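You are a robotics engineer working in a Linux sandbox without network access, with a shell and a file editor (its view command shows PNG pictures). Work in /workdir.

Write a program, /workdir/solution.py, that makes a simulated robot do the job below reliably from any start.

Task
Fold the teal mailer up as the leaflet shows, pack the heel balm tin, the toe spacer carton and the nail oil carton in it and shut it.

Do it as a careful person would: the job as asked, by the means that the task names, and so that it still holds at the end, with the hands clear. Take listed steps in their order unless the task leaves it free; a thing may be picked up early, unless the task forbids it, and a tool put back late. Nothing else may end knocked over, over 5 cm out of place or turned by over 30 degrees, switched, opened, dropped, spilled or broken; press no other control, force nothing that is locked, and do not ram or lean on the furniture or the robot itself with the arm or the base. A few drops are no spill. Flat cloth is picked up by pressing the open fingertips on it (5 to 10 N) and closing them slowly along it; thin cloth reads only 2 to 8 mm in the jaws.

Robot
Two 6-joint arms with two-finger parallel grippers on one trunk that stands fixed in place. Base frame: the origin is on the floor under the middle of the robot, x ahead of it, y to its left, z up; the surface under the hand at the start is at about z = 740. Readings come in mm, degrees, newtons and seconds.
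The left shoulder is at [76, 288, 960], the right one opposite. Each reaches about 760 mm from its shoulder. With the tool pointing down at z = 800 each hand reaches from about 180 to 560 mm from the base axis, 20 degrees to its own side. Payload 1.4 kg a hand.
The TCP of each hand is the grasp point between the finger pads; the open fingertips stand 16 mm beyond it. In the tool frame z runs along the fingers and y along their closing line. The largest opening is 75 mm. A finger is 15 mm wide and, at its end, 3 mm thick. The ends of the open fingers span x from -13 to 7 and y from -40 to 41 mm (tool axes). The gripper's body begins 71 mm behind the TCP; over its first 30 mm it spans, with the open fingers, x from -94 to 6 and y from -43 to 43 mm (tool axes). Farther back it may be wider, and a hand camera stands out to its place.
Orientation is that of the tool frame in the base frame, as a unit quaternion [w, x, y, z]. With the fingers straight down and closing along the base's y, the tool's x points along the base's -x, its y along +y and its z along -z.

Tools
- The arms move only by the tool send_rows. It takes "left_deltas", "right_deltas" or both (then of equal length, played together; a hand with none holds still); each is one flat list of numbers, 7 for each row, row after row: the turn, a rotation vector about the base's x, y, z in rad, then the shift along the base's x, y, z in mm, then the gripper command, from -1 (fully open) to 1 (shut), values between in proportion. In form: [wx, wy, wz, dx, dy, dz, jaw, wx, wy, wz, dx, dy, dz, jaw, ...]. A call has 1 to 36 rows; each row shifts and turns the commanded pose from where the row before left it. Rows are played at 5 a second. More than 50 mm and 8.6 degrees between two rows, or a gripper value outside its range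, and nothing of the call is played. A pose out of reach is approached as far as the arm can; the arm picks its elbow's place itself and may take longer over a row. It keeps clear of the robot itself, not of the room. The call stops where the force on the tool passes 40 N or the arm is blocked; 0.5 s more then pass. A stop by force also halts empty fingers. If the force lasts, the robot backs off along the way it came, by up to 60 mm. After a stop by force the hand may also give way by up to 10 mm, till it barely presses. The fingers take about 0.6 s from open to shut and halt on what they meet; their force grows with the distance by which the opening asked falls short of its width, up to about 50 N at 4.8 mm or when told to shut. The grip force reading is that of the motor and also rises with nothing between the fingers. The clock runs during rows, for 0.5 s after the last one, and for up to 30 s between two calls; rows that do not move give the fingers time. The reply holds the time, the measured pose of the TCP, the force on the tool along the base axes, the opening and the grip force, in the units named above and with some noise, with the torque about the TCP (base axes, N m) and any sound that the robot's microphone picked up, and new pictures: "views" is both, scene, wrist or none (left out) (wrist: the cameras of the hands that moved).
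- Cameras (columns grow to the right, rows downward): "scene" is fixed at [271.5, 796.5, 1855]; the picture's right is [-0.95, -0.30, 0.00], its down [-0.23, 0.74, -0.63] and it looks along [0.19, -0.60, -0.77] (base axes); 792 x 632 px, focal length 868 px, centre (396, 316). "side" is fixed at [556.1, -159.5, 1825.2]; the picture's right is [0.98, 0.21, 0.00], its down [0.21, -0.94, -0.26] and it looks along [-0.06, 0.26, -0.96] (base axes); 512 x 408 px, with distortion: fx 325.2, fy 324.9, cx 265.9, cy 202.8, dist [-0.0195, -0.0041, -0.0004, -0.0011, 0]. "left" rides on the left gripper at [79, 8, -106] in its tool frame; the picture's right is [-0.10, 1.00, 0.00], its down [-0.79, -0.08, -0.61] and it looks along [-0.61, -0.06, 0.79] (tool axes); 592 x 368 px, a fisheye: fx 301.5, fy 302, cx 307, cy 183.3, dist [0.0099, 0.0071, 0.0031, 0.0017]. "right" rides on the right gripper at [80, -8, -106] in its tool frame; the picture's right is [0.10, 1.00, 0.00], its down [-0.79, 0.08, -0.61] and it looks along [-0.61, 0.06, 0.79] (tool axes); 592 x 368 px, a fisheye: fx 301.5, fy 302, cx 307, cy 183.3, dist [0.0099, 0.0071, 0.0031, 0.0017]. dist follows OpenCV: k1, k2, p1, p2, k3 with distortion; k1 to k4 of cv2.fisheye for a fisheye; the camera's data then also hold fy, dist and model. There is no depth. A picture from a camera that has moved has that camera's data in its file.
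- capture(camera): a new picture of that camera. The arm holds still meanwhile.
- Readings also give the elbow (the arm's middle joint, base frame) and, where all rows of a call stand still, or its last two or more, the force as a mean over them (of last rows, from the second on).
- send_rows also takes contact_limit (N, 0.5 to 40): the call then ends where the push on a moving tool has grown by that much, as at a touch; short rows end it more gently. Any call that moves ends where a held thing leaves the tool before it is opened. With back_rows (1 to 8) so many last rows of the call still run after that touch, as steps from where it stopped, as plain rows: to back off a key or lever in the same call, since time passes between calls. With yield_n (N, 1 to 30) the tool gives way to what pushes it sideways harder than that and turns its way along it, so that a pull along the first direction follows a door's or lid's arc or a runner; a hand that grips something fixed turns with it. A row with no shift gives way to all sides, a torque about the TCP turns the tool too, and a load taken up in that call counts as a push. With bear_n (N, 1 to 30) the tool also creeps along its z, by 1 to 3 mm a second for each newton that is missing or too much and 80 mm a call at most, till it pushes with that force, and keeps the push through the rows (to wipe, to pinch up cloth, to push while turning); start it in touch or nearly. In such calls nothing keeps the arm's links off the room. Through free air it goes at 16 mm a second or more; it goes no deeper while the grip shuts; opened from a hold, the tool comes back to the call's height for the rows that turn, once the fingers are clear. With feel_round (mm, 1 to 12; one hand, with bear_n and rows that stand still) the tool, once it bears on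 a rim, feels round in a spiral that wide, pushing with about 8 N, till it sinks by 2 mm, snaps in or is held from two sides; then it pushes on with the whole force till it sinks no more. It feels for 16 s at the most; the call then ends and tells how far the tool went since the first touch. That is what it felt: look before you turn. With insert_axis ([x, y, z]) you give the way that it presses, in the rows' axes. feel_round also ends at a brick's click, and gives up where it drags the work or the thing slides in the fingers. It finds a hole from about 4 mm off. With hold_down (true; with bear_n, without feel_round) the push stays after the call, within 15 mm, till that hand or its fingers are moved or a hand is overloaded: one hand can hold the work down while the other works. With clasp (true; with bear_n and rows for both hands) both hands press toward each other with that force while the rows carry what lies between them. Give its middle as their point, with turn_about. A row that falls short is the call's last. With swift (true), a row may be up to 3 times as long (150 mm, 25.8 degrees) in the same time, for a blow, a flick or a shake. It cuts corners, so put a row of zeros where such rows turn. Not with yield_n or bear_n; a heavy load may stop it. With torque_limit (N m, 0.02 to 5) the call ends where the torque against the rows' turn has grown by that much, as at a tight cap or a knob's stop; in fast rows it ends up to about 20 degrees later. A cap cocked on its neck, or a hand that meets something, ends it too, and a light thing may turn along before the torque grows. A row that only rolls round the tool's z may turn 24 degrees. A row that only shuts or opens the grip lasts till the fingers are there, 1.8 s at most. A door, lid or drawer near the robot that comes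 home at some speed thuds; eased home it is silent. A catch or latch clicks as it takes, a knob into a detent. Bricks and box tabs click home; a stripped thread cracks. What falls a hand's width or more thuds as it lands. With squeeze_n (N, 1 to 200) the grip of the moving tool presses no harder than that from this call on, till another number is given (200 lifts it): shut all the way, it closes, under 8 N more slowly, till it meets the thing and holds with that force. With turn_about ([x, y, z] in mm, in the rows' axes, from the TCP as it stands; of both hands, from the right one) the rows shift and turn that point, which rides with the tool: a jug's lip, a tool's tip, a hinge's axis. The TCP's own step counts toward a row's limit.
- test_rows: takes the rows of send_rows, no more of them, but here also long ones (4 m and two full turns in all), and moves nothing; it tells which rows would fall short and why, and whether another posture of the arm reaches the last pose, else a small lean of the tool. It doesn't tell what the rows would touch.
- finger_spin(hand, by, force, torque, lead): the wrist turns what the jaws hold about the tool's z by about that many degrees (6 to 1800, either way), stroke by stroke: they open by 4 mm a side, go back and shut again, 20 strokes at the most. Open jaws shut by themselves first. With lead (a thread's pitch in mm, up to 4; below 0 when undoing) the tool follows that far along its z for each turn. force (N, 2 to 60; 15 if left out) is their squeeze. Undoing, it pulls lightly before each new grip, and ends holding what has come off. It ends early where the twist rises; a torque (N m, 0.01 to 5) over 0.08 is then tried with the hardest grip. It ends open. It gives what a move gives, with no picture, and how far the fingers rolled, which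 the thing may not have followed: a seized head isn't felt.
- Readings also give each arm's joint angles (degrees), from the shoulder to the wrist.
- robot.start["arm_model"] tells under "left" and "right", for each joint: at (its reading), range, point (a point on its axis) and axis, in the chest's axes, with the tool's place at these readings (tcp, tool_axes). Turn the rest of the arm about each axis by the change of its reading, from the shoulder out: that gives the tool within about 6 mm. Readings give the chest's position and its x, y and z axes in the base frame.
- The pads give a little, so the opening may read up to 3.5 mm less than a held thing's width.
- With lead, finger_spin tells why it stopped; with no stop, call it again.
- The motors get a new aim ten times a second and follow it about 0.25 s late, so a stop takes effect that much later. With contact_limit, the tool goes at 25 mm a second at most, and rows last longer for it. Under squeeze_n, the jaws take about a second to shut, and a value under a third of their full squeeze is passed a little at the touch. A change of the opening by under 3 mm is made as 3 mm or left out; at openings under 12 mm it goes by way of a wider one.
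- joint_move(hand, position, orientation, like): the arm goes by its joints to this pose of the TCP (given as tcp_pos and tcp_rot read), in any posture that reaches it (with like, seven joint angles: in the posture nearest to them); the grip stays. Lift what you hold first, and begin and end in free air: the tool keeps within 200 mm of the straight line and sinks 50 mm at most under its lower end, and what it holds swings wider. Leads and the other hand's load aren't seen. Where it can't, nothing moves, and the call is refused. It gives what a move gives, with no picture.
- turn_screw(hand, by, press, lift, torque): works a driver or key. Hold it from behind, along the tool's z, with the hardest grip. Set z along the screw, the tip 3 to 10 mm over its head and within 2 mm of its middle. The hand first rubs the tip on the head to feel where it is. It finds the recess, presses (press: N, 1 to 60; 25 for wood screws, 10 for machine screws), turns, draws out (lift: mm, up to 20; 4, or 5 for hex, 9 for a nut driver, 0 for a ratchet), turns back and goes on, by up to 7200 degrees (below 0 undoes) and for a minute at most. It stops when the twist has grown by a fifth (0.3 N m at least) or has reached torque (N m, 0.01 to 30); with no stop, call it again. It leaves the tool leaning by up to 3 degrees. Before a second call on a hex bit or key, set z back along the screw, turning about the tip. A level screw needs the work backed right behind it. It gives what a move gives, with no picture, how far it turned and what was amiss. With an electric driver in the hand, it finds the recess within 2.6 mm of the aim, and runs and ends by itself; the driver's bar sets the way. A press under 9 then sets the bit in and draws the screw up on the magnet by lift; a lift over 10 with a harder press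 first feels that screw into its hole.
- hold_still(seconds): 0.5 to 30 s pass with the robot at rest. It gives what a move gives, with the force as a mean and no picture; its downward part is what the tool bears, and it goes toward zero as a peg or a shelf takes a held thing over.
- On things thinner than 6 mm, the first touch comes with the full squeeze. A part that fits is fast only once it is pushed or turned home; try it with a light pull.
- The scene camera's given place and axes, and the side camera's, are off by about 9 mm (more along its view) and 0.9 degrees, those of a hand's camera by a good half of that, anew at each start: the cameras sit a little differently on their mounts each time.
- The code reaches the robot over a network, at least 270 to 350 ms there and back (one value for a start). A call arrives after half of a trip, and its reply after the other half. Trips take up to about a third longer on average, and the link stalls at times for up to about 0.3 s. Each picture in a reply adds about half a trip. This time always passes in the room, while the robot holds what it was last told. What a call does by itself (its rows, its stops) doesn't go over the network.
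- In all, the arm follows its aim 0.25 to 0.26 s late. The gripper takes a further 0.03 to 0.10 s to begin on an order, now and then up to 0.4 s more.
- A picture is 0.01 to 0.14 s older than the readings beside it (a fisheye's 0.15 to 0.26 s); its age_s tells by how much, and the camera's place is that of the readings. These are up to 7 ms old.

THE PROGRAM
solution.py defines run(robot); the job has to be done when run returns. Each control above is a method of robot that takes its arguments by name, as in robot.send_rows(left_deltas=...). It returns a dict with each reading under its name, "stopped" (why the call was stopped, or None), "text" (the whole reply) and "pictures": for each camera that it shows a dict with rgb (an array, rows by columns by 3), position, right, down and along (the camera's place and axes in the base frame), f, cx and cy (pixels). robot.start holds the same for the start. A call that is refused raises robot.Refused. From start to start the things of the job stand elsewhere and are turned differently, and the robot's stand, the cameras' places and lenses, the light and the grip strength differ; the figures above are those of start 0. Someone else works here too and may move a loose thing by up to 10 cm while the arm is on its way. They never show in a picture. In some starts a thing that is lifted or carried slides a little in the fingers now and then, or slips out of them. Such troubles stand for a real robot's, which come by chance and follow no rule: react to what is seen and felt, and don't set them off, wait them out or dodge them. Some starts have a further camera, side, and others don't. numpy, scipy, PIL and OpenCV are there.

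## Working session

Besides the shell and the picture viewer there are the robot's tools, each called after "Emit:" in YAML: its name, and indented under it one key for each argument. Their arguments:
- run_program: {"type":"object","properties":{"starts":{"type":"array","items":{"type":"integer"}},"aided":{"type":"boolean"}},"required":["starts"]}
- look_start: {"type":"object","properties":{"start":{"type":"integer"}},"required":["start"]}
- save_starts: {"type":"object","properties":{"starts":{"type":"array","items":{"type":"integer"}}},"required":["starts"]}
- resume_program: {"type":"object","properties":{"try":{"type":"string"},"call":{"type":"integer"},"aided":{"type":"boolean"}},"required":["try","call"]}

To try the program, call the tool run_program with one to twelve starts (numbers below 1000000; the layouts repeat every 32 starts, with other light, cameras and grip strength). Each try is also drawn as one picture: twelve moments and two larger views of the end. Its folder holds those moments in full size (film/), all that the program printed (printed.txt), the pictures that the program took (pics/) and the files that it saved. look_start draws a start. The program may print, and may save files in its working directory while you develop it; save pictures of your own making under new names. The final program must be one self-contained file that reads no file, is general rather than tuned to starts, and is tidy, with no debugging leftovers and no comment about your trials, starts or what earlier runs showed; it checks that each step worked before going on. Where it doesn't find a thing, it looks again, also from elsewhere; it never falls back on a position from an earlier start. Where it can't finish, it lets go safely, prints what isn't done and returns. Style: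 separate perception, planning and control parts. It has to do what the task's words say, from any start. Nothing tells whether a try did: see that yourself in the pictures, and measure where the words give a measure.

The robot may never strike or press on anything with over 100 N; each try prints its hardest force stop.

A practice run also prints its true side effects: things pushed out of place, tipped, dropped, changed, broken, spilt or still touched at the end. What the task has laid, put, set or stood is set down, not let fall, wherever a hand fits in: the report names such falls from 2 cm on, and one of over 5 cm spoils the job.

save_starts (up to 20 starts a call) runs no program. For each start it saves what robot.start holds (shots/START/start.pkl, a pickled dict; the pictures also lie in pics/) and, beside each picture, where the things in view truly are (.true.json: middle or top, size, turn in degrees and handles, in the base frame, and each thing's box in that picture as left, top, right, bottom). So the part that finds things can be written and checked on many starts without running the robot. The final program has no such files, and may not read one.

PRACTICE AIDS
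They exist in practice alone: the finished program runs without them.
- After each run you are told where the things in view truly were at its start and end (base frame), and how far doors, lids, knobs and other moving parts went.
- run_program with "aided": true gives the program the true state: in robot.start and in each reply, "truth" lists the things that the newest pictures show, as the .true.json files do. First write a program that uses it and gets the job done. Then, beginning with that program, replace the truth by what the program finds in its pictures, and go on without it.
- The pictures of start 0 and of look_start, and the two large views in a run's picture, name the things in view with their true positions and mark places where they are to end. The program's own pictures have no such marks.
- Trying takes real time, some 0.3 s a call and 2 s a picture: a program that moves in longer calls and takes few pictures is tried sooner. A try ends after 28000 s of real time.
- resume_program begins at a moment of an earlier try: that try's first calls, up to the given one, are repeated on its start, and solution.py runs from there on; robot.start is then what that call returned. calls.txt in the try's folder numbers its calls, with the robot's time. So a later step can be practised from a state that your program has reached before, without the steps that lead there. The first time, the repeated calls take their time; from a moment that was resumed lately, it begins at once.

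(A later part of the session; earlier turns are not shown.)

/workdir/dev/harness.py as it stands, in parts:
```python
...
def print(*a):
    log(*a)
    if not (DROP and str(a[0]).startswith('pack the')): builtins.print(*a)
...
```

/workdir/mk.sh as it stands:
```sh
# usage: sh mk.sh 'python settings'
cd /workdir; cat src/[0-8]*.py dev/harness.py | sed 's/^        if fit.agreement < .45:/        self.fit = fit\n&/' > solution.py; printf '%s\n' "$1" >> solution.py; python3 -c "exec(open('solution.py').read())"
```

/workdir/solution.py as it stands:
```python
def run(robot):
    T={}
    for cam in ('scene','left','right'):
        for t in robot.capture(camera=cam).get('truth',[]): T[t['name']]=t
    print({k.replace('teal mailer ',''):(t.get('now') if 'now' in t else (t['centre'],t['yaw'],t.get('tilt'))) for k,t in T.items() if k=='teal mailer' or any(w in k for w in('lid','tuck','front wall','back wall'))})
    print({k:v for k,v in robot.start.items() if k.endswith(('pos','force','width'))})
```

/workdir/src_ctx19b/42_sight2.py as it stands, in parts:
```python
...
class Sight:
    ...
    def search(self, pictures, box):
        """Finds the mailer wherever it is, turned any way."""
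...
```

```bash
cd /workdir && for s in 222 223 225; do echo == $s; awk '/# bend the tuck/{p=1} p' runs/091_start$s/trace.txt | cut -c1-220; done
```

```text
== 222
# bend the tuck @336 t=742 real=1175
 = fold_tuck Rik=7@15/25 lean=50 along=-19 lid=-22 side=-1 camera=-1 angle=115 
      ~337 travel r at [63 -28 254] short [1 -2 0] w 50.2
   [339] look r 0.91 [397 93 5] err [-9 -3 -1] RW=86(+2) 
      ~340 move r at [64 19 214] short [-2 2 1] w 2.2
      ~341 move r at [56 19 214] short [-5 2 2] w 2.2
      ~342 move r at [72 19 174] short [7 4 -3] w 2.2
      ~343 move r at [30 19 198] short [1 2 1] w 2.2
      ~344 move r at [30 19 198] short [3 3 -1] w 40.0
      ~345 move r at [-5 -28 217] short [1 4 3] w 40.0
      ~346 travel r at [-93 -445 271] short [2 2 4] w 40.0
   [349] look lr 0.85 [394 92 6] err [-10 -4 -1] tu=56(+5) 
# shut the lid @349 t=775 real=1219
 = lead_tuck_in Rtrunk=10@15/27 lean=25 along=17 first_tilt=40 stop_u=16 stop_v=47 stop_camera=167 side=-1 camera=-1 
      ~350 travel r at [37 17 236] short [-1 1 1] w 46.2
   [352] look r 0.89 [394 92 6] err [-10 -4 -1]  
      ~353 move r at [-50 17 129] short [-9 2 -7] w 46.0
      ~354 travel l at [88 17 80] short [-1 1 -3] w 0.0
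   [356] look l 0.92 [395 92 6] err [-8 -4 -1] li=41(-2) tu=93(-1) 
      ~357 move l at [63 17 50] short [3 1 2] w 0.0
      ~358 move r at [-47 17 93] short [-11 10 0] w 46.4
      ~359 move r at [-53 17 68] short [-17 12 -13] w 34.1
      ~360 move r at [-40 17 78] short [-7 6 -2] w 45.1
      ~361 move l at [86 17 80] short [4 -1 1] w 0.0
      ~362 move r at [-41 17 70] short [-8 5 -9] w 44.7
      ~363 move r at [-53 1 114] short [-2 2 3] w 44.7
      ~364 travel l at [-38 277 271] short [-1 -1 2] w 0.0
      ~365 travel r at [-97 -443 271] short [-0 -0 2] w 44.7
   [368] look lr 0.92 moved[-13 -0 1] [381 92 7] err [-6 -4 -1] li=76(-0) tu=100(-6) 
# shut the lid @368 t=818 real=1282
 = press_lid Lik=11@0/8 v=0 lean_u=-10 lean_v=0 camera=180 right 
      ~370 travel r at [-40 -0 121] short [-2 -4 -3] w 0.0
   [372] look r 0.92 [381 92 7] err [-7 -4 -1] tu=100(-7) 
      ~373 move r at [-42 0 62] short [2 1 -1] w 0.0
      ~374 move r at [-42 0 62] short [2 1 -1] w 0.0
      ~375 move r at [-42 0 62] short [2 1 -1] w 0.0
      ~376 move r at [-42 0 62] short [2 1 -1] w 0.0
      ~377 move r at [-42 0 62] short [3 1 -1] w 0.0
      ~378 move r at [-42 0 62] short [2 2 -1] w 0.0
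      ~379 move r at [-42 0 62] short [3 1 -1] w 0.0
      ~380 move r at [-42 0 62] short [3 1 -1] w 0.0
      ~381 move r at [-49 0 111] short [-0 0 -1] w 0.0
      ~382 travel r at [-96 -441 271] short [1 -1 1] w 0.0
   [385] look lr 0.92 [381 92 7] err [-9 -3 -1] li=91(-8) tu=88(+3) 
UNDONE []
wall 07:13:38 07:35:38 calls 385 time 845.9 real 1320
== 223
# bend the tuck @380 t=876 real=1355
 = fold_tuck Rik=4@15/25 lean=50 along=-20 lid=-22 side=-1 camera=-1 angle=115 
      ~381 travel r at [63 -27 253] short [3 -4 1] w 49.8
   [383] look r 0.87 [389 86 3] err [-2 -9 -2]  
      ~384 move r at [64 20 214] short [-0 -1 3] w 2.1
      ~385 move r at [58 20 214] short [-2 -1 2] w 2.1
      ~386 move r at [74 20 174] short [2 0 1] w 2.1
      ~387 move r at [32 20 198] short [-3 -2 1] w 2.1
      ~388 move r at [32 20 198] short [-2 1 0] w 40.0
      ~389 move r at [-2 -27 217] short [-2 -1 0] w 40.0
      ~390 travel r at [-71 -437 271] short [2 3 1] w 40.0
   [393] look lr 0.88 [386 86 3] err [-1 -9 -2] tu=58(-15) 
# bend the tuck @393 t=910 real=1402
 = fold_tuck Rik=-4@23/33 REFUSED lean=56 along=-28 lid=-22 side=-1 camera=-1 angle=121 
 = carry Lik=10@0/25 lean=-2 along=-2 tilt=15 right camera=-1 [400 85 3]
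      ~394 travel r at [-75 -2 80] short [0 -3 2] w 29.1
   [396] look r 0.90 [386 86 3] err [-2 -10 -2]  
      ~397 move r at [-63 -2 29] short [4 0 6] w 2.1
      ~398 move r at [-63 -2 29] short [3 0 6] w 2.1
      ~399 move r at [-62 -2 29] short [4 0 6] w 2.1
      ~400 move r at [-62 -2 29] short [7 1 7] w 2.1
      ~401 move r at [-62 -2 29] short [6 1 6] w 2.1
      ~402 move r at [-51 -2 85] short [6 -1 4] w 24.1
      ~403 travel r at [-97 -442 271] short [3 1 -2] w 24.1
   [406] look lr 0.89 [395 95 4] err [-1 -10 -2] tu=58(-15) 
# bend the tuck @406 t=942 real=1448
 = fold_tuck Rik=-1@23/33 REFUSED lean=54 along=-26 lid=-22 side=-1 camera=-1 angle=121 
 = fold_tuck Rik=-1@23/33 lean=54 along=-26 lid=-22 side=-1 camera=-1 angle=121 
      ~407 travel r at [19 -24 234] short [2 -4 2] w 50.1
   [409] look r 0.92 [395 95 4] err [0 -10 -2]  
      ~410 move r at [40 26 201] short [-0 -2 -3] w 2.1
      ~411 move r at [60 26 214] short [-13 -1 -0] w 2.2
      ~412 move r at [76 26 171] short [5 1 2] w 2.2
      ~413 move r at [33 26 197] short [-0 -2 -1] w 2.1
      ~414 move r at [33 26 197] short [2 -2 1] w 40.0
      ~415 move r at [1 -24 213] short [1 1 1] w 40.0
      ~416 travel r at [-89 -443 271] short [-0 0 2] w 40.0
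   [419] look lr 0.85 [389 94 4] err [1 -9 -2] tu=62(-3) 
# shut the lid @419 t=982 real=1508
 = lead_tuck_in Lik=10@0/26 lean=22 along=22 first_tilt=40 stop_u=13 stop_v=48 stop_camera=159 side=-1 camera=-1 
      ~421 travel r at [44 22 238] short [-1 -4 -1] w 46.0
   [423] look r 0.85 [389 94 4] err [0 -9 -1]  
      ~424 move r at [-46 22 129] short [-5 -3 -8] w 46.0
      ~425 travel l at [89 22 80] short [-0 1 -1] w 0.0
   [427] look l 0.94 [389 94 4] err [1 -9 -2] ba=91(+1) li=38(-1) tu=98(-11) 
      ~428 move l at [63 22 50] short [2 0 2] w 0.0
      ~429 move r at [-46 22 94] short [-6 7 1] w 46.5
      ~430 move r at [-52 22 70] short [-15 7 -13] w 34.0
      ~431 move r at [-39 22 80] short [-8 3 -4] w 45.4
      ~432 move l at [86 22 80] short [-1 -1 -4] w 0.0
      ~433 move r at [-40 22 71] short [-8 3 -11] w 45.4
      ~434 move r at [-52 7 116] short [0 -0 -2] w 45.9
      ~435 travel l at [-53 278 271] short [1 -2 2] w 0.0
      ~436 travel r at [-80 -444 271] short [3 1 1] w 45.9
   [439] look lr 0.94 moved[-11 1 1] [378 94 5] err [-0 -8 -1] li=77(-1) 
# shut the lid @439 t=1025 real=1568
 = press_lid Rik=12@0/8 v=0 lean_u=-10 lean_v=0 camera=180 left 
      ~440 travel l at [-40 0 122] short [-1 -1 3] w 0.0
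   [442] look l 0.93 [378 94 5] err [-1 -7 -2]  
      ~443 move l at [-42 -0 62] short [-0 -1 -2] w 0.0
      ~444 move l at [-42 -0 62] short [0 -1 -2] w 0.0
      ~445 move l at [-42 -0 62] short [0 -1 -2] w 0.0
      ~446 move l at [-42 -0 62] short [0 -1 -2] w 0.0
      ~447 move l at [-42 -0 62] short [0 -1 -3] w 0.0
      ~448 move l at [-42 -0 62] short [0 -1 -3] w 0.0
      ~449 move l at [-42 -0 62] short [0 -1 -3] w 0.0
      ~450 move l at [-42 -0 62] short [0 -1 -3] w 0.0
      ~451 move l at [-49 -0 112] short [2 1 -1] w 0.0
      ~452 travel l at [-36 277 271] short [-1 -2 1] w 0.0
   [455] look lr 0.93 [378 94 5] err [-1 -7 -2] li=91(-8) tu=88(+2) 
UNDONE []
wall 07:13:38 07:40:20 calls 455 time 1050.9 real 1602
== 225
```

```bash
cd /workdir && grep -l "= lead_tuck_in" runs/*/trace.txt | wc -l; python3 - <<'P'
import glob,re
for f in sorted(glob.glob('/workdir/runs/0[5-9]*/trace.txt')):
    t=open(f).read()
    for blk in re.split(r'\n(?=# )',t):
        if re.search(r'\n = lead_tuck_in (?!.*REFUSED)',blk):
            L=[l for l in blk.split('\n') if '] look' in l]
            def v(l): return ' '.join(re.findall(r'\b(?:LW|RW|tu|li)=-?\d+(?:\([-+]\d+\))?',l))
            print(f.split('/')[-2], ' | '.join(v(l) for l in L))
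P
```

```text
68
052_start8  | li=36(-1) tu=93(-3) | li=91(-2) tu=89(+6)
053_start1  | li=42(-2) tu=97(-7) | li=77(-1)
053_start2  | li=39(-2) tu=95(-9) | li=91(-8) tu=89(+2)
053_start22  | li=39(-1) tu=93(-5) | li=78(-1) tu=99(+7)
053_start3  | li=36(-1) tu=97(-3) | li=51(-3) tu=62(+6)
053_start3  | li=55(-2) tu=70(+2) | li=83(-0) tu=95(+7)
053_start4  | li=38(-1) tu=93(-1) | tu=65(+0)
053_start4  | li=53(-1) tu=73(+29) | tu=58(+0)
053_start4  | tu=68(+24) | li=83(-0) tu=95(-1)
053_start6  | li=36(-0) tu=97(-2) | li=52(-2) tu=60(+4)
053_start6  | li=56(-1) tu=68(-0) | li=91(-2) tu=88(-2)
053_start9  | li=41(-2) tu=102(-15) | li=77(-0) tu=100(+6)
059_start0  | li=40(-1) tu=89(+0) | li=77(-1) tu=99(+5)
059_start14  | li=38(-1) tu=92(-2) | li=91(-9)
059_start16  | li=38(-1) tu=91(-2) | li=91(-2) tu=89(+23)
059_start17  | li=39(-1) tu=93(-0) | li=77(-0) tu=99(-7)
059_start18  | li=36(-2) tu=93(-7) | li=77(-1) tu=99(+7)
059_start20 RW=91(+7) | li=38(-2) RW=91(+7) tu=95(+0) | li=52(-2) tu=61(+2)
059_start20  | li=56(-2) tu=66(+2) | li=79(-0) tu=98(-5)
059_start5  | li=40(-1) tu=89(-8) | li=91(-0)
059_start8  | li=34(-1) tu=92(-3) | li=51(-2) tu=60(+1)
060_start8  |  | li=53(-2) tu=60(+1)
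061_start8  |  | 
062_start10  | li=41(-2) tu=90(-3) | li=77(-1) tu=99(-5)
062_start11  | li=41(-1) tu=93(-2) | li=77(-1) tu=99(-9)
062_start12  | li=37(-0) tu=96(+0) | li=78(+0) tu=99(-7)
062_start13  | li=43(-1) tu=88(-7) | li=77(-1) tu=99(+5)
062_start14  | li=37(-1) tu=98(-11) | li=91(-9) tu=89(+3)
062_start15  | li=40(-1) tu=93(+1) | li=78(+0) tu=99(-6)
062_start21 RW=91(+6) | li=39(-1) tu=86(+1) | li=91(+2) tu=89(+23)
062_start23  | li=41(-2) tu=90(-0) | li=78(-0) tu=99(-8)
062_start25  | li=38(-2) tu=90(-0) | li=90(-5)
062_start26  | li=40(-1) tu=88(-1) | li=78(-1) tu=99(+6)
068_start19  | li=40(-2) tu=86(-6) | li=91(-8)
068_start24  | li=43(-2) tu=83(-0) | li=91(-8) tu=89(+2)
068_start27  | li=42(-1) tu=89(-9) | li=78(-1) tu=99(+4)
068_start28 RW=92(+6) | li=42(-1) RW=92(+6) tu=91(-1) | li=77(-0) tu=99(-7)
068_start29  | li=43(-2) tu=88(-1) | li=78(-1) tu=99(+4)
068_start30  | li=41(-1) tu=94(-9) | li=78(-1) tu=98(+9)
068_start31  | li=42(-2) tu=93(-10) | li=79(-1) tu=98(+6)
068_start33  | li=40(-2) tu=92(+2) | li=78(-0) tu=99(-6)
068_start34  | li=39(-1) tu=90(-8) | li=79(-1) tu=98(+4)
068_start35 RW=93(+7) | li=41(-2) RW=93(+7) tu=92(-2) | li=78(-1) RW=92(+7) tu=99(+3)
068_start38  | li=42(-2) tu=90(+0) | li=91(+0)
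069_start32  | li=39(-1) tu=92(-1) | li=78(-0) tu=99(-2)
069_start37  | li=44(-1) tu=87(+0) | li=91(-1)
069_start39  | li=45(-2) tu=88(+1) | li=78(-1) tu=99(+5)
069_start40  | li=39(-1) tu=93(-4) | li=77(-1) tu=99(+7)
069_start41  | li=40(-1) tu=93(-10) | li=78(-0) tu=99(+4)
069_start42  | li=39(-1) tu=92(+0) | li=78(+1) tu=99(-5)
069_start43  | li=38(-1) tu=94(+1) | li=77(+0) tu=99(-9)
069_start44  | li=41(-1) tu=91(+2) | li=91(-7)
069_start45  | li=41(-1) tu=85(-1) | li=77(-1) tu=99(+5)
069_start46  | li=42(-1) tu=89(+1) | li=79(-1) tu=98(-7)
069_start47  | li=44(-2) tu=92(+2) | li=76(-1) tu=100(-13)
069_start48  | li=40(-2) tu=93(-12) | li=77(-1) tu=99(+8)
077_start130  | li=36(-1) tu=97(-2) | li=78(-1) tu=99(-10)
077_start131  | li=42(-1) tu=92(-7) | li=91(-8)
077_start132  | li=40(-1) tu=88(-7) | li=77(-1) tu=99(+6)
077_start133  | li=39(-2) tu=97(-14) | li=77(-1)
077_start134 RW=85(+6) | li=43(-2) tu=90(-1) | li=91(+2)
077_start135  | li=41(-1) tu=92(-7) | li=78(-1) tu=99(+4)
077_start136  | li=38(-1) tu=92(-10) | li=77(-0) tu=99(-6)
077_start137  | li=39(-2) tu=94(-4) | li=90(-7) tu=90(+2)
077_start138  | li=38(-1) tu=91(-0) | li=91(-7)
083_start166  | li=40(-1) tu=92(-9) | li=91(-7) tu=89(+2)
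083_start170  | li=34(-2) tu=98(-15) | li=46(-2) tu=78(+0)
083_start170  | li=55(-2) tu=88(+16) | li=77(-2) tu=100(+2)
083_start174 RW=91(+6) | li=39(-1) tu=99(+1) | li=75(-0)
083_start180  | li=39(+1) tu=96(-3) | li=78(-0) tu=99(-6)
083_start181 RW=91(+6) | li=36(-2) RW=91(+6) tu=95(-11) | li=77(-0) RW=91(+7) tu=99(+3)
083_start186 RW=90(+6) | li=41(-1) tu=92(-1) | li=77(-0) tu=100(-7)
091_start222  | li=41(-2) tu=93(-1) | li=76(-0) tu=100(-6)
091_start223  | li=38(-1) tu=98(-11) | li=77(-1)
```

```bash
cd /workdir && cp -r src src_ctx20a && sed -n 390,412p runs/090_start222/calls.txt | cut -c1-120 && sh mk.sh "RESUME=('091_start222',349); FROM='shut'; MAXTRY=1; SNAP={'lead_tuck_in':('scene',)}; SPLIT=True; THR=0.5
def prepare(job):
    m=job.m
    for h in SIDE: m.reading=m.robot.start; m.start_afresh(h)
    m.touched=True; m.observe(*SIDE)
" && sed -n '/^class Sight/,$p' src/4[02]*.py | head -150
```

```text
390 879.1 s send_rows
391 881.7 s send_rows
392 882.9 s send_rows
393 885.4 s send_rows
394 890.1 s send_rows
395 890.4 s capture
396 891.0 s capture
397 891.5 s capture
398 898.2 s send_rows
399 899.7 s send_rows
400 900.0 s capture
401 900.6 s capture
402 905.1 s send_rows
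403 908.4 s send_rows
404 908.6 s capture
405 909.2 s capture
406 912.3 s send_rows
407 914.2 s send_rows
408 916.0 s send_rows
409 918.4 s send_rows
410 919.6 s send_rows
411 921.0 s send_rows
412 922.8 s send_rows
class Sight:
    """Keeps an estimate of the cameras, the arms' offsets and the mailer up to date (a Kalman filter)."""

    def __init__(self):
        self.doubt = np.zeros(ANGLES.stop)
        self.doubt[MOUNT['scene']] = 5., 5., 9., .7, .7, .7
        for hand in SIDE:
            self.doubt[MOUNT[hand]] = 3., 3., 5.5, .4, .4, .4
            self.doubt[OFFSET[hand]] = 1., 1.3, 1.7, 2.5, 2.5, 3.
            self.doubt[PLAY[hand]] = .25, .35, .35, .45, .45, .45
        self.mean, self.covariance = np.zeros(ANGLES.stop), np.diag(self.doubt ** 2)
        self.joints = None

    def calibrate_mount(self, picture):
        """Takes the place of the open fingertips in a hand's picture into account."""
        hand = picture.camera
        states = self.mean + np.vstack([np.zeros(len(self.mean)), .01 * np.eye(len(self.mean))])
        *_, p, R = forward(hand, picture.joints[hand] + joint_offsets(states, hand))
        tips = p[:, None] + np.array([(6.5, 39.2, 13.7), (6.5, -39.2, 13.7)]) @ transposed(R)
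        pixels = picture.project(states, tips).reshape(len(states), 4)
        found = fingertips_in(picture, pixels[0].reshape(2, 2))
        if found is None:
            return
        H = 100. * (pixels[1:] - pixels[0]).T
        gain = self.covariance @ H.T @ np.linalg.inv(H @ self.covariance @ H.T + .8 * np.eye(4))
        self.mean += gain @ (found.ravel() - pixels[0])
        self.covariance -= gain @ H @ self.covariance

    def prepare(self, pictures):
        """Moves on to the time of new pictures; the passing offsets of an arm change with its posture."""
        kept, joints = np.where(self.doubt > 0., .999, 1.), pictures[0].joints
        for hand in self.joints or ():
            kept[PLAY[hand]] = np.exp(-np.abs(joints[hand] - self.joints[hand]).max() / 15.)
        self.mean, self.joints = self.mean * kept, joints
        self.covariance = self.covariance * np.outer(kept, kept) + np.diag((1. - kept ** 2) * self.doubt ** 2)
        for picture in pictures:
            picture.mask_robot(self.mean)

    def fit_from(self, pictures, box, place_doubt, angle_doubts, handicap=0.):
        mean, covariance = self.mean.copy(), self.covariance.copy()
        mean[PLACE], mean[ANGLES] = box.place, box.angles
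        covariance[PLACE, PLACE] += np.diag(vec(1., 1., .3) ** 2) * place_doubt ** 2
        covariance[ANGLES, ANGLES] += np.diag(np.r_[0., angle_doubts[1:]] ** 2)
        for name, angle in box.locked.items():
            i = ANGLES.start + INDEX[name]
            mean[i], covariance[i], covariance[:, i] = angle, 0., 0.
        fit = Fit(pictures, mean, root_of(covariance))
        fit.score -= handicap
        return fit

    def track(self, pictures, box, touched):
        """Finds the mailer from where it is expected; a fold that was just made may have failed."""
        before = self.mean[ANGLES]
        changed = np.abs(box.angles - before) > 4.
        doubts = np.where(changed, 9., np.where(before > 5., 3., 1.) * (1. if touched else .3))
        near = 7. if touched else 1.
        fits = [self.fit_from(pictures, box, near, doubts), self.fit_from(pictures, box, 25., doubts, 4.)]
        for i in np.nonzero(changed)[0]:
            best = max(fits, key=lambda fit: fit.score)
            for angle in {before[i], (before[i] + box.angles[i]) / 2, box.angles[i] - 18., box.angles[i] + 18.}:
                guess = Mailer(best.state[PLACE], np.where(changed, best.state[ANGLES], box.angles), box.locked)
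                guess.angles[i] = angle
                fits.append(self.fit_from(pictures, guess, near, doubts, 4.))
        return max(fits, key=lambda fit: fit.score)

    def rethink(self, pictures, box, fit):
        """Tries whether creases have given way that weren't meant to."""
        for names, changes in MISHAPS:
            if names[0] not in box.locked and self.mean[ANGLES][INDEX[names[0]]] + box[names[0]] > 20.:
                seen, doubts = Mailer(fit.state[PLACE], fit.state[ANGLES], box.locked), np.full(len(PANELS), 5.)
                doubts[[INDEX[name] for name in names]] = 12.
                guesses = [seen.folded({name: seen[name] + by for name, by in zip(names, change)})
                           for change in changes]
                fit = max(fit, *(self.fit_from(pictures, guess, 7., doubts, 6.) for guess in guesses),
                          key=lambda f: f.score)
        return fit

    def search(self, pictures, box):
        """Finds the mailer wherever it is, turned any way."""
        R, p = panel_frames(box.angles)
        middle = (apply(R[EDGE_PANEL], EDGE_POINT) + p[EDGE_PANEL]).mean(0)
        doubts, fits = np.where(box.angles > 5., 6., .3), []
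        for x, y in strongest_spots(pictures, self.mean, 'teal', middle[2], 200, 2):
            guesses = [box.moved(vec(x, y, yaw) - rz(yaw) @ (middle * (X + Y))) for yaw in range(-180, 180, 20)]
            rough = sorted((self.fit_from(pictures[:1], guess, 35., doubts) for guess in guesses),
                           key=lambda fit: -fit.score)
            fits += [self.fit_from(pictures, box.moved(fit.state[PLACE]), 20., doubts) for fit in rough[:3]]
        return max(fits, key=lambda fit: fit.score)

    def update(self, pictures, box, touched):
        """Brings the mailer's place and angles in line with new pictures; tells whether they show it."""
        first = self.joints is None
        self.prepare(pictures)
        fit = self.search(pictures, box) if first else self.track(pictures, box, touched)
        if fit.agreement < .9 and touched:
            fit = self.rethink(pictures, box, fit)
        if fit.agreement < .65:
            found = self.search(pictures, box)
            again = self.track(pictures, box.moved(found.state[PLACE]), True)
            fit = max(fit, found, again, key=lambda f: f.score + 8. * (f is fit))
        if fit.agreement < .45:
            return False
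        self.mean, self.covariance = fit.state, fit.covariance()
        box.place, box.angles = self.mean[PLACE].copy(), self.mean[ANGLES].copy()
        return True
```

Emit:
resume_program:
  try: "090_start222"
  call: 397
  aided: true

```text
start 222: the program ran to its end; ended at 954 s after 53 calls; force stops 0; side effects: none; picture: runs/093_start222/film.png
truly, at the start (base frame, mm): teal mailer middle [438.0, 176.0, 741.0], turned -108.0 degrees; heel balm tin middle [495.0, -271.0, 756.0], turned 81.0 degrees; teal mailer inside top [442.0, 175.0, 743.0], turned -108.0 degrees; toe spacer carton middle [415.0, -266.0, 756.0], turned 87.0 degrees; nail oil carton middle [340.0, -261.0, 757.0], turned 92.0 degrees; teal mailer right front ear middle [312.0, 82.0, 741.0], turned to -0.0 degrees (shut 90.0, open 0.0); order board middle [418.0, -266.0, 744.0], turned 86.0 degrees; teal mailer right wall top middle [387.0, 14.0, 741.0], turned to 0.0 degrees (shut 90.0, open 0.0); teal mailer right outer wall middle [397.0, 48.0, 741.0], turned to 0.0 degrees (shut 90.0, open 0.0); teal mailer right inner wall middle [376.0, -18.0, 741.0], turned to 0.0 degrees (shut 90.0, open 0.0); teal mailer front wall middle [349.0, 204.0, 741.0], turned to 0.0 degrees (shut 90.0, open 0.0); teal mailer right back ear middle [487.0, 27.0, 741.0], turned to 0.0 degrees (shut 90.0, open 0.0); teal mailer back wall middle [527.0, 148.0, 741.0], turned to -0.0 degrees (shut 90.0, open 0.0); teal mailer left front ear middle [389.0, 325.0, 741.0], turned to -0.0 degrees (shut 90.0, open 0.0); teal mailer right lid wing middle [580.0, 10.0, 741.0], turned to 0.0 degrees (shut 90.0, open 0.0); teal mailer left outer wall middle [478.0, 305.0, 741.0],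 turned to 0.0 degrees (shut 90.0, open 0.0)
truly, at the end (base frame, mm): teal mailer middle [394.0, 76.0, 741.0], turned -74.0 degrees; heel balm tin middle [411.0, 142.0, 751.0], turned 105.0 degrees; teal mailer inside top [398.0, 77.0, 743.0], turned -74.0 degrees; toe spacer carton middle [432.0, 25.0, 751.0], turned -164.0 degrees; nail oil carton middle [413.0, 74.0, 752.0], turned 16.0 degrees; teal mailer left lid wing middle [405.0, 175.0, 866.0], turned to 89.5 degrees (shut 90.0, open 0.0); teal mailer left wall top middle [366.0, 172.0, 805.0], turned to 85.7 degrees (shut 90.0, open 0.0); order board middle [418.0, -266.0, 744.0], turned 86.0 degrees; teal mailer tuck flap middle [429.0, 86.0, 935.0], turned to 68.0 degrees (shut 90.0, open 0.0); teal mailer left outer wall middle [365.0, 175.0, 773.0], turned to 89.6 degrees (shut 90.0, open 0.0); teal mailer left back ear middle [399.0, 181.0, 772.0], turned to 89.5 degrees (shut 90.0, open 0.0); teal mailer left inner wall middle [367.0, 168.0, 774.0], turned to 93.6 degrees (shut 90.0, open 0.0); teal mailer left front ear middle [333.0, 162.0, 772.0], turned to 89.5 degrees (shut 90.0, open 0.0); teal mailer lid middle [454.0, 93.0, 864.0], turned to -0.5 degrees (shut 90.0, open 0.0); teal mailer back wall middle [453.0, 93.0, 773.0], turned to 90.1 degrees (shut 90.0, open 0.0); teal mailer front wall middle [335.0, 58.0, 773.0], turned to 89.7 degrees (shut 90.0, open 0.0)
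truly, parts that move: teal mailer right front ear turns from 90 (shut) to 0 (open) degrees: -0 at the start, -12.3 to 167.6 on the way, 89.5 at the end; teal mailer right wall top turns from 90 (shut) to 0 (open) degrees: 0 at the start, 0 to 98.1 on the way, 86.9 at the end; teal mailer right outer wall turns from 90 (shut) to 0 (open) degrees: 0 at the start, 0 to 90.4 on the way, 89.6 at the end; teal mailer right inner wall turns from 90 (shut) to 0 (open) degrees: 0 at the start, 0 to 110.6 on the way, 92.5 at the end; teal mailer front wall turns from 90 (shut) to 0 (open) degrees: 0 at the start, 0 to 143.7 on the way, 89.7 at the end; teal mailer right back ear turns from 90 (shut) to 0 (open) degrees: 0 at the start, -69.1 to 156.3 on the way, 89.5 at the end; teal mailer back wall turns from 90 (shut) to 0 (open) degrees: -0 at the start, -0 to 160.7 on the way, 90.1 at the end; teal mailer left front ear turns from 90 (shut) to 0 (open) degrees: -0 at the start, -12.3 to 165.4 on the way, 89.5 at the end
stopped
wall 08:34:26 08:36:18 calls 402 time 952.0 real 111
```

```bash
cd /workdir && cat runs/093_start222/trace.txt | cut -c1-200; sed -i "s/^    rec=Recorder.*/&/" dev/harness.py; ls runs/093_start222/pics | head -50 | tr '\n' ' '
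```

```text
   [352] look lr 0.89 moved[12 -2 -2] [405 90 4] err [-9 -4 -1] fr=91(-1) li=-2(-0) LT=86(+1) LW=90(-1) tu=62(-2) 
   [355] look lr 0.89 [405 90 4] err [-10 -4 -1]  
# shut the lid @355 t=892 real=9
 = lead_tuck_in Lik=10@0/26 lean=22 along=22 first_tilt=40 stop_u=13 stop_v=48 stop_camera=159 side=-1 camera=-1 
      ~357 travel r at [38 22 237] short [-1 -7 -7] w 46.2
   [359] look r 0.87 [405 90 4] err [-8 -4 -1] RT=87(+0) RW=91(+4) 
      ~360 move r at [37 22 201] short [-4 -0 4] w 46.0
   [361] peek [405 90 4] err [-8 -4 -1] tu=73(-12) 
      ~362 move r at [13 22 189] short [-2 -2 -0] w 46.0
   [363] peek [405 90 4] err [-8 -4 -1] ba=91(-1) li=7(+1) tu=80(-7) 
      ~364 move r at [-20 22 166] short [-5 1 -2] w 46.0
   [365] peek [405 90 4] err [-8 -4 -1] li=13(+12) tu=99(-18) 
      ~366 move r at [-49 22 127] short [-10 2 -6] w 46.2
   [367] peek [405 90 4] err [-8 -4 -1] li=9(+37) tu=109(-22) 
      ~369 travel l at [88 22 80] short [4 3 -3] w 0.0
   [371] look l 0.91 [405 90 4] err [-8 -5 -1]  
      ~372 move l at [81 22 50] short [6 -0 1] w 0.0
   [373] peek [405 90 4] err [-8 -5 -1]  
      ~374 move l at [63 22 50] short [4 -1 6] w 0.0
   [375] peek [405 90 4] err [-8 -5 -1]  
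      ~376 move r at [-52 22 105] short [-8 12 1] w 46.2
   [377] peek [394 88 6] err [4 -3 -2] li=1(+52) tu=70(+32) 
      ~378 move r at [-46 22 95] short [-10 21 8] w 46.2
   [379] peek [388 87 6] err [10 -2 -3]  
      ~380 move r at [-47 22 82] short [-13 23 4] w 38.1
   [381] peek [381 86 7] err [17 -2 -4]  
      ~382 move r at [-52 22 70] short [-14 20 -2] w 35.2
   [383] peek [381 86 7] err [17 -2 -4]  
      ~384 move r at [-36 22 90] short [7 8 14] w 35.2
   [385] peek [380 86 7] err [18 -2 -4] fr=90(-0) 
      ~386 move r at [-39 22 80] short [4 7 9] w 45.1
   [387] peek [375 86 7] err [23 -1 -3]  
      ~388 move l at [86 22 80] short [3 -1 2] w 0.0
   [389] peek [375 86 7] err [23 -1 -3]  
      ~390 move r at [-39 22 72] short [2 4 4] w 45.1
   [391] peek [375 86 7] err [23 -1 -3] fr=90(+0) 
      ~392 move r at [-39 22 72] short [0 5 3] w 45.1
   [393] peek [375 86 7] err [23 -1 -3]  
      ~394 move r at [-39 22 82] short [0 4 2] w 45.1
   [395] peek [375 86 7] err [23 -1 -3]  
      ~396 move r at [-52 7 116] short [1 2 -0] w 45.1
   [397] peek [375 86 7] err [23 -1 -4]  
      ~398 travel l at [-56 280 271] short [4 -2 2] w 0.0
      ~399 travel r at [-96 -441 271] short [2 -1 -2] w 45.1
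   [402] look lr 0.85 moved[-13 -13 12] [394 76 16] err [-9 -4 -1] ba=90(+2) li=-0(-2) tu=68(-1) 
stopped
wall 08:34:26 08:36:18 calls 402 time 952.0 real 111
450_right.json 450_right.png 451_scene.json 451_scene.png 452_left.json 452_left.png 453_right.json 453_right.png 454_scene.json 454_scene.png 455_left.json 455_left.png 456_right.json 456_right.png 459_scene.json 459_scene.png 460_right.json 460_right.png 462_scene.json 462_scene.png 464_scene.json 464_scene.png 466_scene.json 466_scene.png 468_scene.json 468_scene.png 471_scene.json 471_scene.png 472_left.json 472_left.png 474_scene.json 474_scene.png 476_scene.json 476_scene.png 478_scene.json 478_scene.png 480_scene.json 480_scene.png 482_scene.json 482_scene.png 484_scene.json 484_scene.png 486_scene.json 486_scene.png 488_scene.json 488_scene.png 490_scene.json 490_scene.png 492_scene.json 492_scene.png 
```

```bash
cd /workdir && python3 - <<'P'
import cv2,numpy as np
d='runs/093_start222/pics/'
ims=[cv2.resize(cv2.imread(d+f'{n}_scene.png')[120:380,290:520],None,fx=2,fy=2,interpolation=cv2.INTER_CUBIC) for n in (459,462,464,466,468,471)]
cv2.imwrite('v/a.png',np.vstack([np.hstack(ims[:3]),np.hstack(ims[3:])]))
P
```

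```text
(no output)
```

View /workdir/v/a.png

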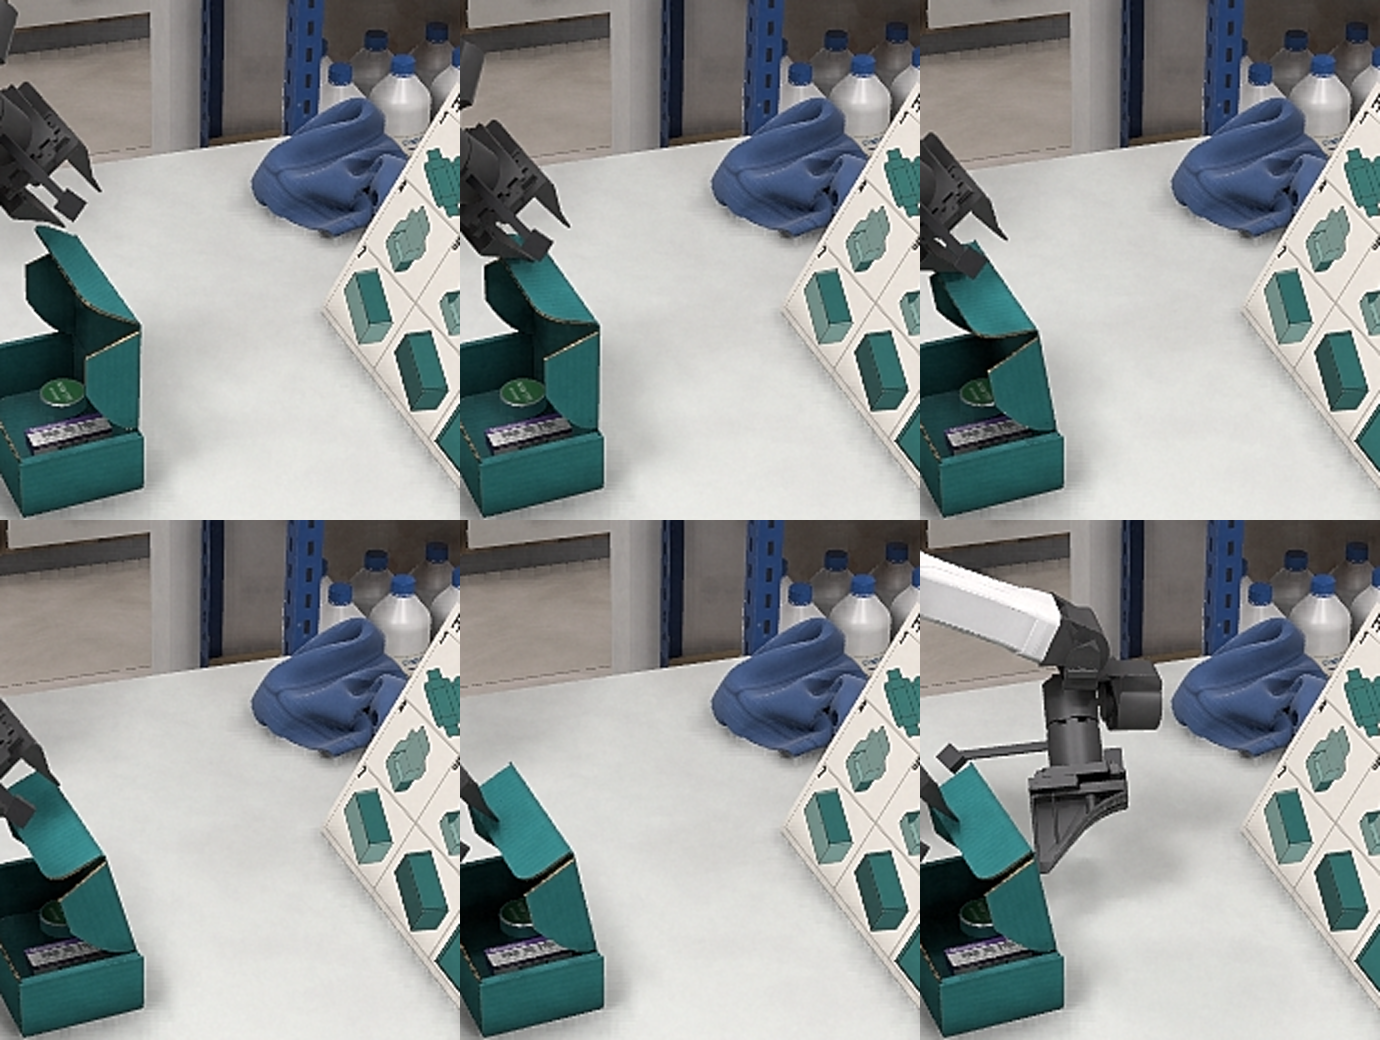

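```bash
cd /workdir && python3 - <<'P'
import cv2,numpy as np
d='runs/093_start222/pics/'
ims=[cv2.resize(cv2.imread(d+f'{n}_scene.png')[160:340,230:380],None,fx=2.6,fy=2.6,interpolation=cv2.INTER_CUBIC) for n in (462,464,466)]
cv2.imwrite('v/a.png',np.hstack(ims))
P
```

```text
(no output)
```

View /workdir/v/a.png

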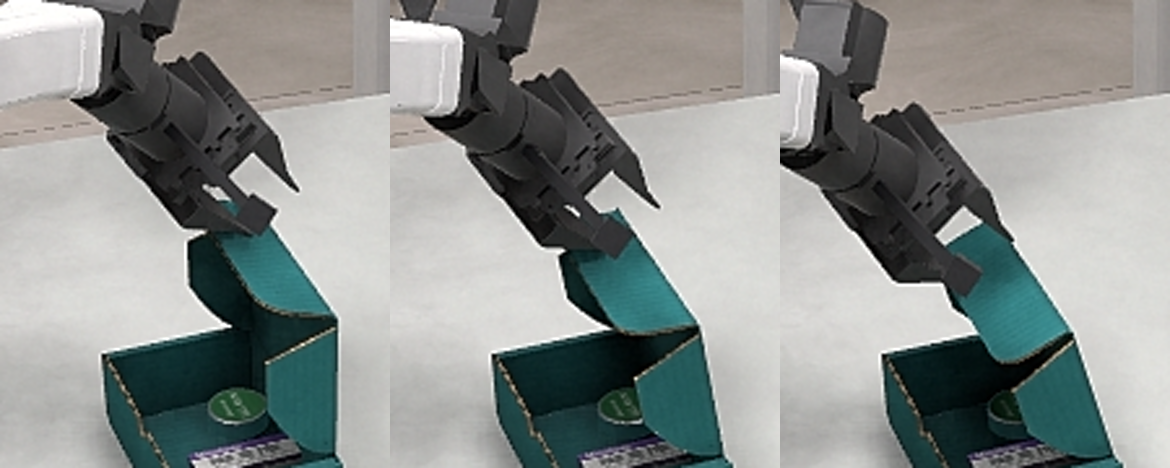

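```bash
cd /workdir && sed -n 1,29p src/55_moves.py && grep -n "def fingertip_on" -A14 src/55_moves.py && grep -n "def sweep_limits" -A75 src/55_moves.py
```

```text
# ======================================================================
# Planning: the moves
# ======================================================================

NO_FORCE = np.zeros(3)
TOUCH_DOWN = Way(force=-3 * Z, rows=2)


def rest_after(angle):
    """Where a crease comes to rest after it was folded this far."""
    return max(0.56 * (angle - 7.), 0.)


def posture(lean_u, lean_v, camera):
    """Tool axes: the hand leans over the mailer by these angles, its camera toward an azimuth."""
    return rotation(vec(-lean_v, lean_u, 0.)) @ rz(camera + 180.) @ DOWN


def leaning(azimuth, lean, tilt):
    """Tool axes with the camera toward an azimuth; the hand leans that way, and tilts across it."""
    return rz(azimuth) @ rx(tilt) @ ry(lean) @ rz(180.) @ DOWN


def tip_corner(R, direction):
    """The point of the shut fingertips that leads in this direction."""
    d = direction @ R
    return vec(.5 + 6.5 * np.tanh(8. * d[0]), 3. * np.tanh(8. * d[1]), 16.)


230:def fingertip_on(m, name, u, v, folds, R, force, **more):
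231-    """The waypoint at which the shut fingertips have pushed a panel to these angles."""
232-    spot, normal = m.box.folded(folds).on_panel(name, u, v)
233-    return Way(spot - CARD / 2 * normal, R, tip_corner(R, normal), force=force * normal, folds=folds, **more)
234-
235-
236-@tunable(u=(-25, -21, -14), v=(10, 27, 50), lean_u=(-42, -38, -30), lean_v=(-10, 12, 25), camera=(70, 80, 100))
237-def pin_for_lid(m, u, v, lean_u, lean_v, camera):
238-    """The right hand pins the base, leaning away from the lid, which will come to lie against it."""
239-    touch = dict.fromkeys(('front', 'lid', 'tuck', 'left wing', 'right wing'), WITH_PALM)
240-    press_down(m, 'right', vec(u, v, CARD), posture(-14., lean_v, camera), 0., 22.)
241-    m.move('right', Way(R=posture(lean_u, lean_v, camera), touch=touch,
242-                        folds={'front': min(m.box['front'], 100. + lean_u)}))
243-    m.grips['right'] = lift_off, 140.
244-    m.imagine({'back': 142., 'lid': -30.})
317:def sweep_limits(first, last):
318-    """Limits for the first and the last posture of a sweep (two leans and the camera's azimuth)."""
319-    ranges = {'u': (-55, 50), 'v': (-40, 65), 'camera': (60, 300)}
320-    return {f'{end}_{name}': (low, usual, high) for end, posture in (('first', first), ('last', last))
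321-            for (name, (low, high)), usual in zip(ranges.items(), posture)}
322-
323-
324-def sweep(m, side, name, spots, moment, angle, postures, giving=0., brace=0.):
325-    """Folds a flap about an upright crease with the shut fingertips, from one posture to another."""
326-    hand, start = FLANK[side], m.box[name]
327-    first, last = (vec(*(postures[f'{end}_{part}'] for part in ('u', 'v', 'camera'))) for end in ('first', 'last'))
328-    radius = abs(spots[0][1] - PANELS[INDEX[name]].crease[1])
329-    parent = PANELS[INDEX[name]].parent
330-    upright = m.box[parent]
331-
332-    def pushing(a, share=1.):
333-        done = np.clip(a / angle, 0., 1.)
334-        u, v, camera = first + done * (last - first)
335-        spot = spots[0] + done * (spots[1] - spots[0])
336-        folds = {name: a, parent: min(upright + share * giving * (cos(a) + .6), 92.)}
337-        return fingertip_on(m, name, *spot, folds, posture(u, side * v, side * camera),
338-                            share * moment / radius, step=8.)
339-
340-    clear = pushing(start - 22., 0.)
341-    m.reach(hand, Way(clear.at - 45 * clear.R[:, 2], clear.R, clear.point, 0., touch={name: FROM_OUTSIDE}))
342-    m.look(hand)
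343-    start, upright = m.box[name], m.box[parent]
344-    m.move(hand, Way(pushing(start - 22., 0.).at, step=15.), pushing(start, 0.),
345-           *(pushing(a) for a in np.linspace(start, angle, 9)[1:]), still=1, brace=brace)
346-    rest = rest_after(angle)
347-    clear = pushing(rest - 20., 0.)
348-    m.move(hand, pushing(angle - 25., .6), pushing(angle - 50., .3), pushing(rest, 0.),
349-           Way(clear.at, clear.R, clear.point), Way(clear.at - 45 * clear.R[:, 2]), brace=brace)
350-
351-
352-@tunable(**sweep_limits((-9, 50, 95), (-1, 44, 128)))
353-def fold_front_ear(m, side, angle, **postures):
354-    spot = vec(-98., side * 145.)
355-    sweep(m, side, FLANK[side] + ' front ear', (spot, spot), 90., angle, postures)
356-
357-
358-@tunable(**sweep_limits((7, 56, 181), (-25, 26, 266)))
359-def fold_back_ear(m, side, angle, **postures):
360-    spots = vec(86., side * 147.), vec(98., side * 145.)
361-    sweep(m, side, FLANK[side] + ' back ear', spots, 90., angle, postures, giving=7.)
362-
363-
364-def tip_up(m, hand, side, angle):
365-    """The holding hand rolls the mailer about the lower edge of its own side."""
366-    at, R = m.here(hand)
367-    pivot, turn = -side * HALF_WIDTH * Y, rx(side * angle)
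368-    m.move(hand, Way(pivot + turn @ (at - pivot), turn @ R, force=-6 * Z * (angle < 0.), turn=3.))
369-
370-
371-def side_panels(side):
372-    return [f'{FLANK[side]} {part}' for part in ('outer', 'top', 'inner', 'front ear', 'back ear')]
373-
374-
375-def note_locked(box, side):
376-    box.lock({'front': 90., **dict(zip(side_panels(side), (90., 87., 93., 90., 90.)))})
377-
378-
379-def on_side_wall(m, side, lean, along, wall, roll, radius, tilt, opening, force):
380-    """The waypoint at which the inner finger holds a side wall at an angle, rolled over by another."""
381-    outer, top, inner, *_ = side_panels(side)
382-    fork, folds = Fork(outer, -side, lean, 0.), {outer: wall, top: roll / 2, inner: roll / 2}
383-    spot, normal = m.box.folded(folds).on_panel(inner, along, side * (173.1 + radius))
384-    return Way(spot - CARD / 2 * normal, fork.axes(tilt), fork.inner(opening + 6. * (roll < 90.)), opening,
385-               force=force * normal, folds=folds, step=14.)
386-
387-
388-@tunable(lean=(-10, 29, 45), along=(-35, -8, 35))
389-def raise_side_wall(m, side, lean, along):
390-    """While the other hand tips the mailer, the fingers get under a side wall and swing it up."""
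391-    def pushing(wall, roll, radius, tilt, force):
392-        return on_side_wall(m, side, lean, along, wall, roll, radius, tilt, 0., force)
```

```bash
cd /workdir && cat src/52_places.py && grep -n "def stand_back_wall" -B2 -A22 src/55_moves.py && sed -n 1,40p src/20_arm.py
```

```text
# ======================================================================
# Planning: where on the table the mailer is worked on
# ======================================================================

class Station:
    """A place at which some folds come easy, how much each of x, y and yaw matters, and
    the spots (panel, u, v) around the mailer that the fingers need there."""

    def __init__(self, ideal, scale, elbow_room=()):
        self.ideal, self.scale, self.elbow_room = vec(*ideal), vec(*scale), elbow_room

    def awkwardness(self, places):
        off = places - self.ideal
        return np.linalg.norm(np.c_[off[:, :2], wrap(off[:, 2])] / self.scale, axis=1)


FOR_END_WALLS = Station((415, 120, 89), (35, 70, 5), [('base', -150, v) for v in (-50, 0, 50)])
FOR_SIDE_WALLS = Station((380, 70, 0), (30, 60, 6), [('right inner', u, -265) for u in (-25, 10)])
FOR_THE_LID = Station((400, 85, 3), (18, 35, 7))
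OUT_OF_THE_WAY = Station((390, 135, 3), (18, 20, 7))


class Floorplan:
    """The part of the table, from its near edge to a far limit, on which the mailer may be slid."""

    ROOM = 15.

    def __init__(self, near, far):
        self.near, self.far = near, far

    def leeway(self, m, places, spots=()):
        """The room that the mailer, folded as it is, would have at each place."""
        R, p = panel_frames(m.box.angles)
        rim = apply(R[EDGE_PANEL[::3]], EDGE_POINT[::3]) + p[EDGE_PANEL[::3]]
        rim = np.vstack([rim] + [m.box.on_panel(*spot)[0] for spot in spots])
        points = rim @ transposed(rz(places[:, 2])) + (places * (X + Y) + TABLE_Z * Z)[:, None]
        rooms = [block.gap(points) - 20. * block.handled for block in m.blocks if not m.box.holds(block)]
        rooms += [self.far - points[..., 0], points[..., 0] - 130.]
        return np.minimum(np.min(rooms, (0, 2)), places[:, 0] - self.near - 35.)

    def cost(self, m, station, places):
        overhang = (self.near - places[:, 0] + HALF_DEPTH * np.abs(cos(places[:, 2]))
                    + HALF_WIDTH * np.abs(sin(places[:, 2])))
        crowding = self.ROOM - self.leeway(m, places, station.elbow_room)
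        return station.awkwardness(places) + np.maximum(overhang - 5., 0.) / 10. + np.maximum(crowding / 5., 0.) ** 2

    def better_place(self, m, station, gain):
        """The best place for a station, or None if the mailer stands about as well already."""
        grid = itertools.product(np.arange(-20., 121., 10.), np.arange(-60., 261., 20.), np.arange(-1.5, 1.6, .5))
        places = station.ideal + np.array(list(grid)) * (1., 1., station.scale[2])
        costs = self.cost(m, station, places)
        if self.cost(m, station, m.box.place[None])[0] < costs.min() + gain:
            return None
        return places[np.argmin(costs)]

    def route(self, m, goal):
        """Places by which the mailer slides to a goal clear of everything else."""
        start = m.box.place
        change = vec(*(goal - start)[:2], wrap(goal[2] - start[2]))
        share = np.linspace(0., 1., 17)[1:, None]
        wanted = np.minimum(self.leeway(m, start[None]) + 60. * share[:, 0] - 5., self.ROOM)
        rated = []
        for bulge in itertools.product((0, -25, 25, -50, 50), range(0, 201, 25), (0, -.1, .1, -.2, .2)):
            places = start + share * change + 4. * share * (1. - share) * bulge * vec(1., 1., change[2])
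            lack = np.maximum(wanted - self.leeway(m, places), 0.).sum()
            rated.append((20. * lack + np.abs(bulge) @ (1., 1., 200.), places[1::2]))
        return min(rated, key=lambda entry: entry[0])[1]


456-
457-@tunable(lean_u=(0, 12, 45), lean_v=(10, 62, 65), camera=(60, 179, 300))
458:def stand_back_wall(m, side, lean_u, lean_v, camera, push):
459-    """Nudges the back wall on until its ears rest on the base."""
460-    hand, R = FLANK[side], posture(lean_u, side * lean_v, side * camera)
461-
462-    def pushing(angle, force):
463-        return fingertip_on(m, 'back', 108., side * 88., {'back': angle}, R, force, step=8.)
464-
465-    clear = pushing(m.box['back'], 0.)
466-    m.reach(hand, Way(clear.at + 18 * X - 40 * R[:, 2], R, clear.point, 0.,
467-                      touch=dict.fromkeys(('back', 'lid', hand + ' wing'), FROM_OUTSIDE)))
468-    m.look(hand)
469-    m.move(hand, Way(pushing(m.box['back'], 0.).at + 18 * X), pushing(m.box['back'], 0.), pushing(93., push), still=1)
470-    m.push_home(hand, -X, push + 2.)
471-    m.move(hand, Way(pushing(90., 0.).at + 18 * X, force=NO_FORCE), Way(clear.at + 18 * X - 40 * R[:, 2]))
# ======================================================================
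# Model of the robot
# ======================================================================

SIDE = {'left': 1., 'right': -1.}
OTHER = {'left': 'right', 'right': 'left'}
JOINT_LOW = vec(-148, -88, 2, -88, 2, -118)
JOINT_HIGH = vec(173, 118, 175, 88, 178, 118)
JOINT_STIFFNESS = vec(1.25, 1.25, 1.5, .35, .23, .2)     # N m per degree
UPPER_ARM, FOREARM, WRIST_LINK, ELBOW_BEND = 264., 252.3, 73.9, 13.76
WRIST_TO_TCP = vec(44., 0., 166.3)
TIP, PALM, LENS = vec(0., 0., 16.), vec(6., 0., -71.), vec(80., 0., -106.)
OPEN = 75.


def shoulder(hand):
    return vec(60., 300. * SIDE[hand], 960.)


def forward(hand, q):
    """Shoulder, elbow, wrist, wrist centre, TCP and tool axes at joint angles q."""
    s = SIDE[hand]
    q = np.moveaxis(np.asarray(q, float), -1, 0)
    swing = rz(-s * q[0])
    start = shoulder(hand) + 20. * swing[..., 0]
    elbow = start + UPPER_ARM * (swing @ ry(q[1]))[..., 2]
    wrist = elbow + FOREARM * (swing @ ry(q[1] + q[2] - ELBOW_BEND))[..., 2]
    pitched = swing @ ry(q[1] + q[2] + q[3])
    centre = wrist + WRIST_LINK * pitched[..., 2]
    R = pitched @ rx(s * (90. - q[4])) @ rz(-s * q[5])
    return start, elbow, wrist, centre, centre + R @ WRIST_TO_TCP, R


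def inverse(hand, p, R):
    """Joint angles for a tool pose, and how far inside the arm's limits it is."""
    s = SIDE[hand]
    d = p - R @ WRIST_TO_TCP - shoulder(hand)
    swing = np.degrees(np.arctan2(d[..., 1], d[..., 0]))
    M = rz(-swing) @ R
    pitch = (np.degrees(np.arctan2(M[..., 0, 2], M[..., 2, 2])) + 30.) % 360. - 30.
```

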